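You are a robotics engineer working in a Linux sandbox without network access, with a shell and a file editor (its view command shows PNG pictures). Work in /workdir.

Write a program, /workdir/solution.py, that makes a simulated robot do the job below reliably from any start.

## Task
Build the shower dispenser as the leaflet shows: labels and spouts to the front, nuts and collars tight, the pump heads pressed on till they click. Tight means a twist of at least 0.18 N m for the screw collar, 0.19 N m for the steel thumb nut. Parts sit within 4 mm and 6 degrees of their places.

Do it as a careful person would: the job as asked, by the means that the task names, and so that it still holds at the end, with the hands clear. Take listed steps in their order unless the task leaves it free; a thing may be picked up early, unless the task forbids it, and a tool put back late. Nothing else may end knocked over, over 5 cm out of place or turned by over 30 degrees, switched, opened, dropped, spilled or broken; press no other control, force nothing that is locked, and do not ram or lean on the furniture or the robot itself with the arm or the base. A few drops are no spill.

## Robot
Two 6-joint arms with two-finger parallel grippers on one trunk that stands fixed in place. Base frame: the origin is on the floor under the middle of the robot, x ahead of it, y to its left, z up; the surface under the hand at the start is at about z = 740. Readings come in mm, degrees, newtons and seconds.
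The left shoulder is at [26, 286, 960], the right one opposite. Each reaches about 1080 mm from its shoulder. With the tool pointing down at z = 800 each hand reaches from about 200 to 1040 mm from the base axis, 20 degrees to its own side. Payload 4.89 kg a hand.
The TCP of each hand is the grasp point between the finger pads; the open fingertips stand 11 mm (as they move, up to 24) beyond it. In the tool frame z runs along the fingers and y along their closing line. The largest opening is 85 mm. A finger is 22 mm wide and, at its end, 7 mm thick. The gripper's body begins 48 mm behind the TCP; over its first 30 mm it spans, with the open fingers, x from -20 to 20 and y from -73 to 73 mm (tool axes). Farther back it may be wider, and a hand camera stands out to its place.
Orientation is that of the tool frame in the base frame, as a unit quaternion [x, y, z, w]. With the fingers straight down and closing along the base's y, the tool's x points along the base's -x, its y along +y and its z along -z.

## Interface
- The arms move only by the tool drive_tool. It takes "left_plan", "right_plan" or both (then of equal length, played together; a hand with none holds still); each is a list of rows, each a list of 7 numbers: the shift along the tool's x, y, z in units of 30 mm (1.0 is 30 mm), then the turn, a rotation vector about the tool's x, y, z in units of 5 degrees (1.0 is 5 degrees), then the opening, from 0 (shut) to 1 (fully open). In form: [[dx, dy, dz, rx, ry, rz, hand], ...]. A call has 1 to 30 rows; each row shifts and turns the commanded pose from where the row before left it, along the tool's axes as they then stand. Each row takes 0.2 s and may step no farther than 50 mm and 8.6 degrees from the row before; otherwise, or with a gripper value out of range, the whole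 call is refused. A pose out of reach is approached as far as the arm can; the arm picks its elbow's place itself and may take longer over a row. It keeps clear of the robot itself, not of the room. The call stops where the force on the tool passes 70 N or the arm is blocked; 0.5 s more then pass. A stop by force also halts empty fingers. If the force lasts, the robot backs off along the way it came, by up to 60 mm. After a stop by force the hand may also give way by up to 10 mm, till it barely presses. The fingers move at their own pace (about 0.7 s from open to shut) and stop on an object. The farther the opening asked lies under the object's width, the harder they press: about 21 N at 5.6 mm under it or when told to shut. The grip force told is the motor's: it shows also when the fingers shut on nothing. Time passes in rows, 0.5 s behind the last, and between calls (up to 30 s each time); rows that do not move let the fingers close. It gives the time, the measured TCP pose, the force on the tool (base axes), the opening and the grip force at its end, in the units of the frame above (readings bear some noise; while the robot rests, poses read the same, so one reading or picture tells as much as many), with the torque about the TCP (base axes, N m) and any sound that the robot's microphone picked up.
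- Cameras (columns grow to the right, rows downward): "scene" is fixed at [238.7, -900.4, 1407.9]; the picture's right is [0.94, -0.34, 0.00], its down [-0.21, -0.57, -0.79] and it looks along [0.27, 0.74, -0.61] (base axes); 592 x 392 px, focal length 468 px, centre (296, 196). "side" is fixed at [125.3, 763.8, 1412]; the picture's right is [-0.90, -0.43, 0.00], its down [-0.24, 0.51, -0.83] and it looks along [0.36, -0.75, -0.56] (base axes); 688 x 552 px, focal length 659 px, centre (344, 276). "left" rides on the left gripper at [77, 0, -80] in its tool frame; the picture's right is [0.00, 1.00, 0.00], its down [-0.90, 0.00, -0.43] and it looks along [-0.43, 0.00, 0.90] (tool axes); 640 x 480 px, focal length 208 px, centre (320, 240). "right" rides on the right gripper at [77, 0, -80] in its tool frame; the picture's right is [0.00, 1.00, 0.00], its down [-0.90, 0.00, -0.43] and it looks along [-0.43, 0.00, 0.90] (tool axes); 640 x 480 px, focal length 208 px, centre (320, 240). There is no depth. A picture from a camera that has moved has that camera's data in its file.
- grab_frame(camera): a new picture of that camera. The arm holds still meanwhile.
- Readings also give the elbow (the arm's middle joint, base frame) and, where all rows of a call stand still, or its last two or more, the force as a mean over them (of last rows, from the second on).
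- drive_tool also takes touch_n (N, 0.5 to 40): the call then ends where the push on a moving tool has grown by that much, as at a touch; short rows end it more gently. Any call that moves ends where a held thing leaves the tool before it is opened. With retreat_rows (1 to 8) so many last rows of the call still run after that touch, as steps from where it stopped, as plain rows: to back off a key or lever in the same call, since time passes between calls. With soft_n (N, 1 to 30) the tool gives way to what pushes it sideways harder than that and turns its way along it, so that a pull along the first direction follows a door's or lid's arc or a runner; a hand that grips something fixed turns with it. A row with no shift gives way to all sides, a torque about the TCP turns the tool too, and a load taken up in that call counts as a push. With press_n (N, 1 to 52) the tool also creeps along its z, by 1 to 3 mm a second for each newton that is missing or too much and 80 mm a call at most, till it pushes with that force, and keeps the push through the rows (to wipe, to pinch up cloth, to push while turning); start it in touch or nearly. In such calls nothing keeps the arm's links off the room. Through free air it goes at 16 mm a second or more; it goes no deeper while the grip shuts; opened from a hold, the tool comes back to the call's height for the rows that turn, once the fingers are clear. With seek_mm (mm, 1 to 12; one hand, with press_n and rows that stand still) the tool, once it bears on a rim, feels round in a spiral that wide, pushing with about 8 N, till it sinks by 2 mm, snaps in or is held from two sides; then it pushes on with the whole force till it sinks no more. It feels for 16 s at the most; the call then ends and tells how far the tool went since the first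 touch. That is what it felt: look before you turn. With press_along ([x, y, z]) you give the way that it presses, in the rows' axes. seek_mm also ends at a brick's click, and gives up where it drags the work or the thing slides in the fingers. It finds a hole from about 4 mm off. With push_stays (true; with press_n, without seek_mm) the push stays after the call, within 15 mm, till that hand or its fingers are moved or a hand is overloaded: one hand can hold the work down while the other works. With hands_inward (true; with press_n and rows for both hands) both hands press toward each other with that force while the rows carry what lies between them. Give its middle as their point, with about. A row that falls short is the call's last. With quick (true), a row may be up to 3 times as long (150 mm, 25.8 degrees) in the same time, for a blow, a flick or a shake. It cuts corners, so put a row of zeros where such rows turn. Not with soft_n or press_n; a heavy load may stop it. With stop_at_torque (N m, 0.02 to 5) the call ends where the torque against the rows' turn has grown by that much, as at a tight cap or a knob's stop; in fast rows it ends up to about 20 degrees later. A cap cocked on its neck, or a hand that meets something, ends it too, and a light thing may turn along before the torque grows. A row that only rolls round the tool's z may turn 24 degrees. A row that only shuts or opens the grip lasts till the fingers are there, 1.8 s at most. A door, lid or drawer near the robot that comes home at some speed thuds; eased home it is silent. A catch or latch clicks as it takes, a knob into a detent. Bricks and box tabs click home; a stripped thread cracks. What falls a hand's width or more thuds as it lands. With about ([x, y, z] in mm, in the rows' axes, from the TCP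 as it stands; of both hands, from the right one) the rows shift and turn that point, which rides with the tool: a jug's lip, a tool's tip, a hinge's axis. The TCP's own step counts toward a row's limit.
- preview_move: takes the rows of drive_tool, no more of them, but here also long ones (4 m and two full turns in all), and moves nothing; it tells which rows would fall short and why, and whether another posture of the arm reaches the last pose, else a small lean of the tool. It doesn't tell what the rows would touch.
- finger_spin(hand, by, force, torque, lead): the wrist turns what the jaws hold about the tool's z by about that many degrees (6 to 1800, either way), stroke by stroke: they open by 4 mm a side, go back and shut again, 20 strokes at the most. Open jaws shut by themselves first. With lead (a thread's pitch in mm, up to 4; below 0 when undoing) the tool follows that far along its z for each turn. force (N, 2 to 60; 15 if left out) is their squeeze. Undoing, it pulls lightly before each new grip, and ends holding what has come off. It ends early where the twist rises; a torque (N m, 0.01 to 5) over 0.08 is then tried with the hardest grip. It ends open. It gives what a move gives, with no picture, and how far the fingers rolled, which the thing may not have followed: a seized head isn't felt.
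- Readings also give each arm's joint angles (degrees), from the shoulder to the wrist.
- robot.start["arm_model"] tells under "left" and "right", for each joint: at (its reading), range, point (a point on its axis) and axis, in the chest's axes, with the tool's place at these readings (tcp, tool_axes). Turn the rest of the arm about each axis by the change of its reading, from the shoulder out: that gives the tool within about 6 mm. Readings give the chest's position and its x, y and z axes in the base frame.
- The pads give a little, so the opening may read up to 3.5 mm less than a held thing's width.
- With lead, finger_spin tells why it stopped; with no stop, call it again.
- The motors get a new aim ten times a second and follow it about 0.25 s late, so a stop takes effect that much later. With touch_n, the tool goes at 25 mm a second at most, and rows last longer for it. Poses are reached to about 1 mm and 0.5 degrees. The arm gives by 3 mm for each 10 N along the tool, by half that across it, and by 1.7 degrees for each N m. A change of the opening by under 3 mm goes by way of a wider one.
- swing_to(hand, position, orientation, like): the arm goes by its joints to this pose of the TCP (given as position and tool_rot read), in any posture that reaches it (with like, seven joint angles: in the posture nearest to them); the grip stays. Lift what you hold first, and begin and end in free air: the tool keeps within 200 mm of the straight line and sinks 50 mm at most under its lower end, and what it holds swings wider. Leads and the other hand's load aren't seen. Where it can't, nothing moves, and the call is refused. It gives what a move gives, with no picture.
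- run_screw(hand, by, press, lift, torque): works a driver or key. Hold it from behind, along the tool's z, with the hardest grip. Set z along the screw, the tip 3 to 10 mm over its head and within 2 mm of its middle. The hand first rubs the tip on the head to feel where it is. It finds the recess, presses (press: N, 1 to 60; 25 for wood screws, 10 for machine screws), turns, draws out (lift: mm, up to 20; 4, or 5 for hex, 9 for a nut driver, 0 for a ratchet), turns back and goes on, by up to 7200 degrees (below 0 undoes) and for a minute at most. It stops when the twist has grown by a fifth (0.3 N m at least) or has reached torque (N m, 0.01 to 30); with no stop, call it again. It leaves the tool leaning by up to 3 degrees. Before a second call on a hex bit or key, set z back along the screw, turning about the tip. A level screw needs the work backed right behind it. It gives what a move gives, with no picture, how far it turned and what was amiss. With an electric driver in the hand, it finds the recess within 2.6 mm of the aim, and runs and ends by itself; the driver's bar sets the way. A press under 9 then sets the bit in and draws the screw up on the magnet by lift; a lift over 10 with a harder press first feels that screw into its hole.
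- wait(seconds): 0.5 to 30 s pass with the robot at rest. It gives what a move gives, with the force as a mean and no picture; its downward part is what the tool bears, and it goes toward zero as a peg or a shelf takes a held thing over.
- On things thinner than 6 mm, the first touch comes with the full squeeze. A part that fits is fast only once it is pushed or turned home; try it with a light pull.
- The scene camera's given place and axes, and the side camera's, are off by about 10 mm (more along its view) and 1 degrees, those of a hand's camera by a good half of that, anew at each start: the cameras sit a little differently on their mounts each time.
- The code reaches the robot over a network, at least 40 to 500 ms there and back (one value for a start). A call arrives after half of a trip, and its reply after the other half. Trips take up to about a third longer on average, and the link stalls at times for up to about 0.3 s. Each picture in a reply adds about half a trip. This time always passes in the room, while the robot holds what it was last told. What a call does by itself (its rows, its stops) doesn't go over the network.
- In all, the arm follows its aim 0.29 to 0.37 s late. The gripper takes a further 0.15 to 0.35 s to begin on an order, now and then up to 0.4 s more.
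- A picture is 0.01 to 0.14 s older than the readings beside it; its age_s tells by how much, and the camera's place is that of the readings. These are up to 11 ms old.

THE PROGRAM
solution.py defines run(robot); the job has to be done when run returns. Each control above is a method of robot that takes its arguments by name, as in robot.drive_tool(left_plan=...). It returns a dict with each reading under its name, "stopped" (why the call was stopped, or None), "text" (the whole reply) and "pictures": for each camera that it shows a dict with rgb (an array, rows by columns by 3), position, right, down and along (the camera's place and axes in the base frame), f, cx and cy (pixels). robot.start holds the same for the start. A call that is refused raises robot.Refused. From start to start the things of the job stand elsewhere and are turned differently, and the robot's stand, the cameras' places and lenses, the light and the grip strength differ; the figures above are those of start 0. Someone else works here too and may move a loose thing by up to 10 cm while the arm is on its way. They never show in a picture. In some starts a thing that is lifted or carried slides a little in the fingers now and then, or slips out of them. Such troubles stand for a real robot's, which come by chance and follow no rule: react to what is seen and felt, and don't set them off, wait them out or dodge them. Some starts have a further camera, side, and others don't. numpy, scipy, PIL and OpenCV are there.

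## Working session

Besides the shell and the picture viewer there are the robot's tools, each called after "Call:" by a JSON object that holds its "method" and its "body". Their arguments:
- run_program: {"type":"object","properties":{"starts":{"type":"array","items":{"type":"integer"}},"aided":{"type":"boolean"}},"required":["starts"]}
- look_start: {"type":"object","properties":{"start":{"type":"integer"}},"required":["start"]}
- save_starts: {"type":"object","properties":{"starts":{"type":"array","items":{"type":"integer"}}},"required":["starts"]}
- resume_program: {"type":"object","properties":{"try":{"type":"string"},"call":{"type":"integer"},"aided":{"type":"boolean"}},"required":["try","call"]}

Start 0 reads:
time: 0.0
left_position: [537.6, 158.4, 1030.1]
left_tool_rot: [0.0, 1.0, 0.0, 0.0]
left_ft_force: [0.2, 0.3, -0.6]
left_torque: [0.02, 0.01, 0.01]
left_gripper_width: 85.0
left_grasp_force: 0.1
left_joint angles: [14.4, 6.9, 0.0, 99.3, 106.3, 90.0, 14.4]
left_elbow: [107.1, 399.6, 1381.2]
right_position: [493.4, -265.6, 1106.7]
right_tool_rot: [0.0, 1.0, 0.0, 0.0]
right_ft_force: [-0.5, -0.6, 0.2]
right_torque: [0.0, -0.01, 0.0]
right_gripper_width: 85.2
right_grasp_force: 0.0
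right_joint angles: [2.6, -6.8, 0.0, 101.7, 94.9, 90.0, 2.6]
right_elbow: [7.7, -415.6, 1382.8]
chest position: [-0.0, 0.1, 960.0]
chest axes: [[1.0, 0.0, 0.0], [0.0, 1.0, 0.0], [0.0, 0.0, 1.0]]
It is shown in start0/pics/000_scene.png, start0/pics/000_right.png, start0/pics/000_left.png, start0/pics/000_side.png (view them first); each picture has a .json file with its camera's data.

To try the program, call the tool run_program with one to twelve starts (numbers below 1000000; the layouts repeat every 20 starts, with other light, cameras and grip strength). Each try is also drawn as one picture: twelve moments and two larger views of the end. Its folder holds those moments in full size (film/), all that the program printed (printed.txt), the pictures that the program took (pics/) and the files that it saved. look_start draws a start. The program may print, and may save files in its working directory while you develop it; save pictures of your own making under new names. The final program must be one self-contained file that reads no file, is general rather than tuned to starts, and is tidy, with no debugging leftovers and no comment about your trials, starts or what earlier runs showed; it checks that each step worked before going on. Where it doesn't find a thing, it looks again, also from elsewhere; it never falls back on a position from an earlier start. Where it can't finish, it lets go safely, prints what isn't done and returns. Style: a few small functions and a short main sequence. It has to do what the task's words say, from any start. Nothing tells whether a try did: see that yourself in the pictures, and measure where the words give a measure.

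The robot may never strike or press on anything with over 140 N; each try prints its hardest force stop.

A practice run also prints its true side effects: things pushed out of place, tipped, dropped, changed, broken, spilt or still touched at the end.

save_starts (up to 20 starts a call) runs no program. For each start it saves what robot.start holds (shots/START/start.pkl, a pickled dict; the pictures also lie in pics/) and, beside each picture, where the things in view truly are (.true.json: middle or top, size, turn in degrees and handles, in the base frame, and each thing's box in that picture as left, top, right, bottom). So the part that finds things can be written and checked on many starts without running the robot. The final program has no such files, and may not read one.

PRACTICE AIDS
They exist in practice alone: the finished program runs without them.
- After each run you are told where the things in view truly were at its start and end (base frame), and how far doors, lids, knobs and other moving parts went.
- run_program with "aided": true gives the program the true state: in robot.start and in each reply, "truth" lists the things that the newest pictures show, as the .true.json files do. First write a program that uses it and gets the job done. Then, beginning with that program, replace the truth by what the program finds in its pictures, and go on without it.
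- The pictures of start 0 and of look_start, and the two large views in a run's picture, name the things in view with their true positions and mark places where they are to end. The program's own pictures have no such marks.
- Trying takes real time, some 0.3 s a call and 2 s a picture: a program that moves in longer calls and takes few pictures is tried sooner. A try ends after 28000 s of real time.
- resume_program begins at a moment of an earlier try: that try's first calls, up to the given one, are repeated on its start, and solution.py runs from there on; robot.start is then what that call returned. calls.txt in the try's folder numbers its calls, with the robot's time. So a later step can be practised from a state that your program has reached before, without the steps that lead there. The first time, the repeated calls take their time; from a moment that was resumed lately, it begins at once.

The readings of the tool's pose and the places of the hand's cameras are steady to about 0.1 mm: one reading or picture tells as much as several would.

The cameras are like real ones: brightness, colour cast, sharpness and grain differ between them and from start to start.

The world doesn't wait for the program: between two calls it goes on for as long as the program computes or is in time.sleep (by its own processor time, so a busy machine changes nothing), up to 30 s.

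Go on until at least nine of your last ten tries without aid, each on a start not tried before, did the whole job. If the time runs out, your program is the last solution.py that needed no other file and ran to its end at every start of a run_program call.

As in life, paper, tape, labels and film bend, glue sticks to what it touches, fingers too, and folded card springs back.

```bash
cd /workdir; ls -laR . | head -50; cat start0/pics/*.json; nproc; free -g; python3 -c "import cv2, scipy, numpy; print(cv2.__version__, scipy.__version__, numpy.__version__)"; pip list 2>/dev/null | head -60
```

```text
.:
total 16
drwxr-xr-x  4 agent agent 4096 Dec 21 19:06 .
drwxr-xr-x 22 root  root  4096 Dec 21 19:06 ..
drwxr-xr-x  2 agent agent 4096 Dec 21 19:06 pics
drwxr-xr-x  3 agent agent 4096 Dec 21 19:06 start0

./pics:
total 8
drwxr-xr-x 2 agent agent 4096 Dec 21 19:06 .
drwxr-xr-x 4 agent agent 4096 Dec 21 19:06 ..

./start0:
total 12
drwxr-xr-x 3 agent agent 4096 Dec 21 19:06 .
drwxr-xr-x 4 agent agent 4096 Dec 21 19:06 ..
drwxr-xr-x 2 agent agent 4096 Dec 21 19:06 pics

./start0/pics:
total 1588
drwxr-xr-x 2 agent agent   4096 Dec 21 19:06 .
drwxr-xr-x 3 agent agent   4096 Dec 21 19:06 ..
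-rw-r--r-- 1 agent agent    194 Jan  1  1970 000_left.json
-rw-r--r-- 1 agent agent 364261 Jan  1  1970 000_left.png
-rw-r--r-- 1 agent agent    195 Jan  1  1970 000_right.json
-rw-r--r-- 1 agent agent 384817 Jan  1  1970 000_right.png
-rw-r--r-- 1 agent agent    196 Jan  1  1970 000_scene.json
-rw-r--r-- 1 agent agent 347040 Jan  1  1970 000_scene.png
-rw-r--r-- 1 agent agent    195 Jan  1  1970 000_side.json
-rw-r--r-- 1 agent agent 502978 Jan  1  1970 000_side.png
{"position": [460.2, 158.6, 1109.8], "right": [-0.0015, 1.0, -0.0005], "down": [0.9024, 0.0016, 0.4309], "along": [0.4309, 0.0002, -0.9024], "f": 208.3, "cx": 320.0, "cy": 240.0, "age_s": 0.036}{"position": [414.9, -265.4, 1186.8], "right": [-0.0009, 1.0, -0.0001], "down": [0.9025, 0.0009, 0.4306], "along": [0.4306, 0.0003, -0.9025], "f": 208.3, "cx": 320.0, "cy": 240.0, "age_s": 0.038}{"position": [238.7, -900.4, 1407.9], "right": [0.9397, -0.342, 0.0], "down": [-0.2088, -0.5736, -0.7921], "along": [0.2709, 0.7443, -0.6104], "f": 467.8, "cx": 296.0, "cy": 196.0, "age_s": 0.036}{"position": [125.3, 763.8, 1412.0], "right": [-0.9025, -0.4307, 0.0], "down": [-0.243, 0.5091, -0.8257], "along": [0.3556, -0.7452, -0.5641], "f": 659.1, "cx": 344.0, "cy": 276.0, "age_s": 0.03}2
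               total        used        free      shared  buff/cache   available
Mem:               3           0           3           0           0           3
Swap:              0           0           0
4.12.0 1.16.1 2.3.5
```

View /workdir/start0/pics/000_scene.png

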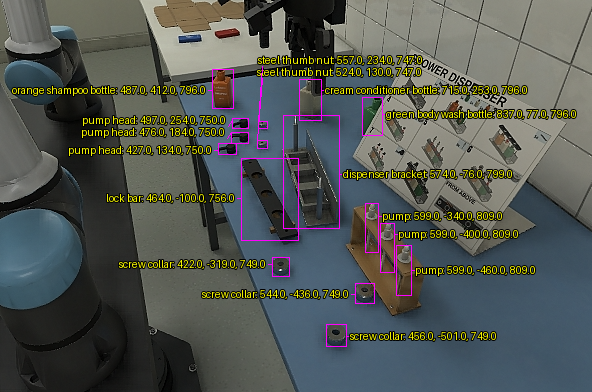

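View /workdir/start0/pics/000_right.png

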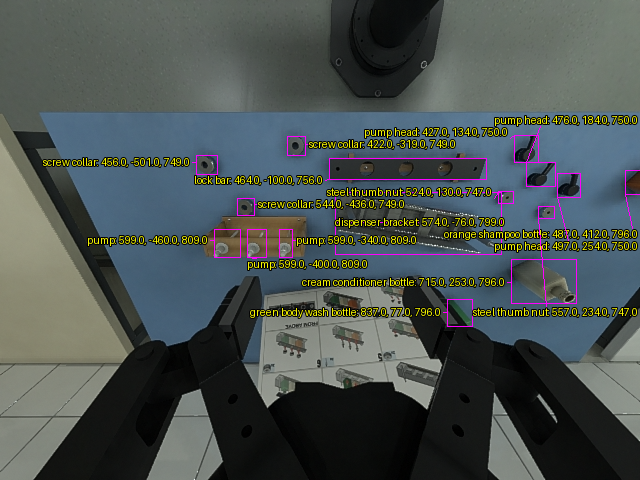

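View /workdir/start0/pics/000_left.png

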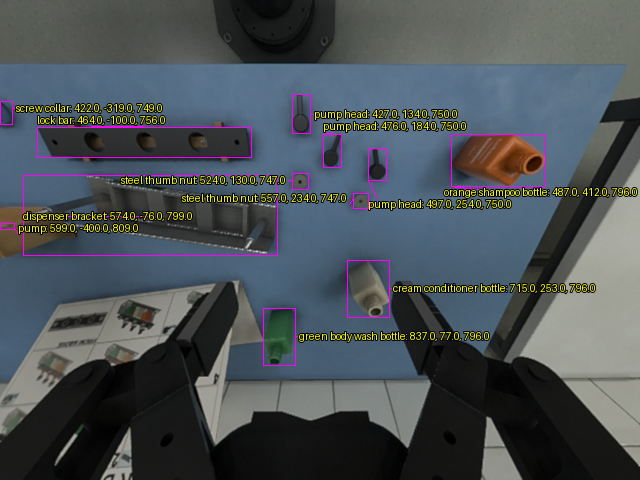

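View /workdir/start0/pics/000_side.png

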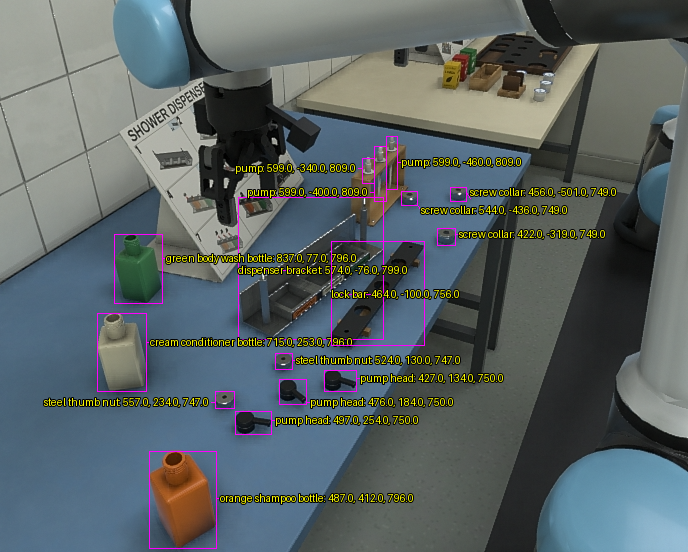

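Call:
{"method": "save_starts", "body": {"starts": [0,1,2,3,4,5,6,7,8,9,10,11,12,13,14,15,16,17,18,19]}}

```text
shots/0: start.pkl, pics/000_scene.true.json, pics/000_right.true.json, pics/000_left.true.json, pics/000_side.true.json
shots/1: start.pkl, pics/000_scene.true.json, pics/000_right.true.json, pics/000_left.true.json, pics/000_side.true.json
shots/2: start.pkl, pics/000_scene.true.json, pics/000_right.true.json, pics/000_left.true.json, pics/000_side.true.json
shots/3: start.pkl, pics/000_scene.true.json, pics/000_right.true.json, pics/000_left.true.json, pics/000_side.true.json
shots/4: start.pkl, pics/000_scene.true.json, pics/000_right.true.json, pics/000_left.true.json, pics/000_side.true.json
shots/5: start.pkl, pics/000_scene.true.json, pics/000_right.true.json, pics/000_left.true.json, pics/000_side.true.json
shots/6: start.pkl, pics/000_scene.true.json, pics/000_right.true.json, pics/000_left.true.json, pics/000_side.true.json
shots/7: start.pkl, pics/000_scene.true.json, pics/000_right.true.json, pics/000_left.true.json, pics/000_side.true.json
shots/8: start.pkl, pics/000_scene.true.json, pics/000_right.true.json, pics/000_left.true.json, pics/000_side.true.json
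shots/9: start.pkl, pics/000_scene.true.json, pics/000_right.true.json, pics/000_left.true.json, pics/000_side.true.json
shots/10: start.pkl, pics/000_scene.true.json, pics/000_right.true.json, pics/000_left.true.json, pics/000_side.true.json
shots/11: start.pkl, pics/000_scene.true.json, pics/000_right.true.json, pics/000_left.true.json, pics/000_side.true.json
shots/12: start.pkl, pics/000_scene.true.json, pics/000_right.true.json, pics/000_left.true.json, pics/000_side.true.json
shots/13: start.pkl, pics/000_scene.true.json, pics/000_right.true.json, pics/000_left.true.json, pics/000_side.true.json
shots/14: start.pkl, pics/000_scene.true.json, pics/000_right.true.json, pics/000_left.true.json, pics/000_side.true.json
shots/15: start.pkl, pics/000_scene.true.json, pics/000_right.true.json, pics/000_left.true.json, pics/000_side.true.json
shots/16: start.pkl, pics/000_scene.true.json, pics/000_right.true.json, pics/000_left.true.json, pics/000_side.true.json
shots/17: start.pkl, pics/000_scene.true.json, pics/000_right.true.json, pics/000_left.true.json, pics/000_side.true.json
shots/18: start.pkl, pics/000_scene.true.json, pics/000_right.true.json, pics/000_left.true.json, pics/000_side.true.json
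shots/19: start.pkl, pics/000_scene.true.json, pics/000_right.true.json, pics/000_left.true.json, pics/000_side.true.json
```

```bash
cd /workdir; ls shots/0 shots/0/pics; cat shots/0/pics/000_scene.true.json; echo; python3 -c "
import pickle
s=pickle.load(open('shots/0/start.pkl','rb'))
for k,v in s.items():
    if k=='pictures':
        for c,p in v.items(): print(c,{a:(b if a!='rgb' else b.shape) for a,b in p.items()})
    else: print(k,':',v)
"
```

```text
shots/0:
pics
start.pkl

shots/0/pics:
000_left.json
000_left.png
000_left.true.json
000_right.json
000_right.png
000_right.true.json
000_scene.json
000_scene.png
000_scene.true.json
000_side.json
000_side.png
000_side.true.json
{"time_s": 0.0, "things": [{"name": "dispenser bracket", "centre": [574.0, -76.0, 799.0], "size": [316.0, 68.0, 118.0], "yaw": -100.0, "tilt": 0, "foot_top_z": [740.0, 857.0], "box": [283, 115, 339, 228]}, {"name": "orange shampoo bottle", "centre": [487.0, 412.0, 796.0], "size": [50.0, 50.0, 113.0], "yaw": -27.0, "tilt": 0, "foot_top_z": [740.0, 853.0], "box": [212, 69, 233, 108]}, {"name": "pump", "centre": [599.0, -340.0, 809.0], "size": [24.0, 24.0, 122.0], "yaw": -90.0, "tilt": 0, "foot_top_z": [748.0, 870.0], "box": [365, 203, 378, 252]}, {"name": "cream conditioner bottle", "centre": [715.0, 253.0, 796.0], "size": [50.0, 50.0, 113.0], "yaw": 126.0, "tilt": 0, "foot_top_z": [740.0, 853.0], "box": [299, 79, 321, 120]}, {"name": "pump", "centre": [599.0, -400.0, 809.0], "size": [24.0, 24.0, 122.0], "yaw": -90.0, "tilt": 0, "foot_top_z": [748.0, 870.0], "box": [380, 223, 394, 272]}, {"name": "green body wash bottle", "centre": [837.0, 77.0, 796.0], "size": [50.0, 50.0, 113.0], "yaw": 8.0, "tilt": 0, "foot_top_z": [740.0, 853.0], "box": [362, 97, 382, 135]}, {"name": "pump", "centre": [599.0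, -460.0, 809.0], "size": [24.0, 24.0, 122.0], "yaw": -90.0, "tilt": 0, "foot_top_z": [748.0, 870.0], "box": [396, 245, 411, 295]}, {"name": "lock bar", "centre": [464.0, -100.0, 756.0], "size": [306.0, 40.0, 8.0], "yaw": -90.0, "tilt": 0, "foot_top_z": [752.0, 760.0], "box": [241, 158, 298, 240]}, {"name": "screw collar", "centre": [422.0, -319.0, 749.0], "size": [33.0, 33.0, 18.0], "yaw": -62.0, "tilt": 0, "foot_top_z": [740.0, 758.0], "box": [272, 257, 289, 276]}, {"name": "pump head", "centre": [427.0, 134.0, 750.0], "size": [25.0, 48.0, 20.0], "yaw": -89.0, "tilt": 0, "foot_top_z": [740.0, 760.0], "box": [218, 143, 236, 154]}, {"name": "screw collar", "centre": [544.0, -436.0, 749.0], "size": [33.0, 33.0, 18.0], "yaw": -85.0, "tilt": 0, "foot_top_z": [740.0, 758.0], "box": [355, 283, 374, 303]}, {"name": "pump head", "centre": [476.0, 184.0, 750.0], "size": [25.0, 48.0, 20.0], "yaw": -110.0, "tilt": 0, "foot_top_z": [740.0, 760.0], "box": [231, 132, 248, 143]}, {"name": "screw collar", "centre": [456.0, -501.0, 749.0], "size": [33.0, 33.0, 18.0], "yaw": -122.0, "tilt": 0, "foot_top_z": [740.0, 758.0], "box": [326, 324, 346, 346]}, {"name": "pump head", "centre": [497.0, 254.0, 750.0], "size": [25.0, 48.0, 20.0], "yaw": -75.0, "tilt": 0, "foot_top_z": [740.0, 760.0], "box": [232, 118, 248, 128]}, {"name": "steel thumb nut", "centre": [524.0, 130.0, 747.0], "size": [25.0, 25.0, 14.0], "yaw": -73.0, "tilt": 0, "foot_top_z": [740.0, 754.0], "box": [257, 140, 267, 148]}, {"name": "steel thumb nut", "centre": [557.0, 234.0, 747.0], "size": [25.0, 25.0, 14.0], "yaw": 7.0, "tilt": 0, "foot_top_z": [740.0, 754.0], "box": [258, 121, 267, 128]}]}
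stopped : None
text : time: 0.0
left_position: [537.6, 158.4, 1030.1]
left_tool_rot: [0.0, 1.0, 0.0, 0.0]
left_ft_force: [0.2, 0.3, -0.6]
left_torque: [0.02, 0.01, 0.01]
left_gripper_width: 85.0
left_grasp_force: 0.1
left_joint angles: [14.4, 6.9, 0.0, 99.3, 106.3, 90.0, 14.4]
left_elbow: [107.1, 399.6, 1381.2]
right_position: [493.4, -265.6, 1106.7]
right_tool_rot: [0.0, 1.0, 0.0, 0.0]
right_ft_force: [-0.5, -0.6, 0.2]
right_torque: [0.0, -0.01, 0.0]
right_gripper_width: 85.2
right_grasp_force: 0.0
right_joint angles: [2.6, -6.8, 0.0, 101.7, 94.9, 90.0, 2.6]
right_elbow: [7.7, -415.6, 1382.8]
chest position: [-0.0, 0.1, 960.0]
chest axes: [[1.0, 0.0, 0.0], [0.0, 1.0, 0.0], [0.0, 0.0, 1.0]]
time : 0.0
left_position : [537.6, 158.4, 1030.1]
left_tool_rot : [0.0, 1.0, 0.0, 0.0]
left_ft_force : [0.2, 0.3, -0.6]
left_torque : [0.02, 0.01, 0.01]
left_gripper_width : 85.0
left_grasp_force : 0.1
left_joint angles : [14.4, 6.9, 0.0, 99.3, 106.3, 90.0, 14.4]
left_elbow : [107.1, 399.6, 1381.2]
right_position : [493.4, -265.6, 1106.7]
right_tool_rot : [0.0, 1.0, 0.0, 0.0]
right_ft_force : [-0.5, -0.6, 0.2]
right_torque : [0.0, -0.01, 0.0]
right_gripper_width : 85.2
right_grasp_force : 0.0
right_joint angles : [2.6, -6.8, 0.0, 101.7, 94.9, 90.0, 2.6]
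right_elbow : [7.7, -415.6, 1382.8]
chest position : [-0.0, 0.1, 960.0]
chest axes : [[1.0, 0.0, 0.0], [0.0, 1.0, 0.0], [0.0, 0.0, 1.0]]
scene {'position': array([ 238.7, -900.4, 1407.9]), 'right': array([ 0.9397, -0.342 ,  0.    ]), 'down': array([-0.2088, -0.5736, -0.7921]), 'along': array([ 0.2709,  0.7443, -0.6104]), 'f': 467.8, 'cx': 296.0, 'cy': 196.0, 'age_s': 0.036, 'rgb': (392, 592, 3)}
right {'position': array([ 414.9, -265.4, 1186.8]), 'right': array([-9.e-04,  1.e+00, -1.e-04]), 'down': array([9.025e-01, 9.000e-04, 4.306e-01]), 'along': array([ 4.306e-01,  3.000e-04, -9.025e-01]), 'f': 208.3, 'cx': 320.0, 'cy': 240.0, 'age_s': 0.038, 'rgb': (480, 640, 3)}
left {'position': array([ 460.2,  158.6, 1109.8]), 'right': array([-1.5e-03,  1.0e+00, -5.0e-04]), 'down': array([0.9024, 0.0016, 0.4309]), 'along': array([ 4.309e-01,  2.000e-04, -9.024e-01]), 'f': 208.3, 'cx': 320.0, 'cy': 240.0, 'age_s': 0.036, 'rgb': (480, 640, 3)}
side {'position': array([ 125.3,  763.8, 1412. ]), 'right': array([-0.9025, -0.4307,  0.    ]), 'down': array([-0.243 ,  0.5091, -0.8257]), 'along': array([ 0.3556, -0.7452, -0.5641]), 'f': 659.1, 'cx': 344.0, 'cy': 276.0, 'age_s': 0.03, 'rgb': (552, 688, 3)}
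arm_model : {'left': {'at': [14.43, 6.93, 0.0, 99.33, 106.28, 89.99, 14.44], 'range': [[-170.0, 170.0], [-95.0, 112.0], [0.0, 0.0], [2.0, 164.0], [-66.0, 273.0], [-170.0, 170.0], [-175.0, 175.0]], 'point': [[60.0, 420.0, 0.0], [25.6, 286.4, 0.0], [25.6, 286.4, 0.0], [107.9, 400.4, 421.9], [472.4, 306.7, 312.2], [440.7, 183.7, 312.2], [537.6, 158.7, 212.2]], 'axis': [[0.0, 0.0, -1.0], [0.2491, 0.9685, 0.0], [0.0, 0.0, 0.0], [0.2491, 0.9685, 0.0], [-0.2491, -0.9685, 0.0], [0.9685, -0.2491, 0.0003], [-0.0002, 0.0003, 1.0]], 'slides': [False, False, False, False, False, False, False], 'tcp': [537.6, 158.7, 70.1], 'tool_axes': [[-1.0, -0.0002, -0.0002], [-0.0002, 1.0, -0.0003], [0.0002, -0.0003, -1.0]]}, 'right': {'at': [2.64, -6.83, 0.0, 101.68, 94.86, 90.0, 2.65], 'range': [[-170.0, 170.0], [-95.0, 112.0], [0.0, 0.0], [2.0, 164.0], [-66.0, 273.0], [-170.0, 170.0], [-175.0, 175.0]], 'point': [[60.0, -420.0, 0.0], [53.6, -282.1, 0.0], [53.6, -282.1, 0.0], [9.2, -415.3, 422.0], [399.4, -397.3, 388.9], [393.5, -270.5, 388.9], [493.4, -265.8, 288.9]], 'axis': [[0.0, 0.0, 1.0], [-0.0461, 0.9989, 0.0], [0.0, 0.0, 0.0], [-0.0461, 0.9989, 0.0], [0.0461, -0.9989, 0.0], [-0.9989, -0.0461, -0.0001], [0.0001, 0.0001, -1.0]], 'slides': [False, False, False, False, False, False, False], 'tcp': [493.4, -265.8, 146.8], 'tool_axes': [[-1.0, 0.0001, -0.0001], [0.0001, 1.0, 0.0001], [0.0001, 0.0001, -1.0]]}}
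```

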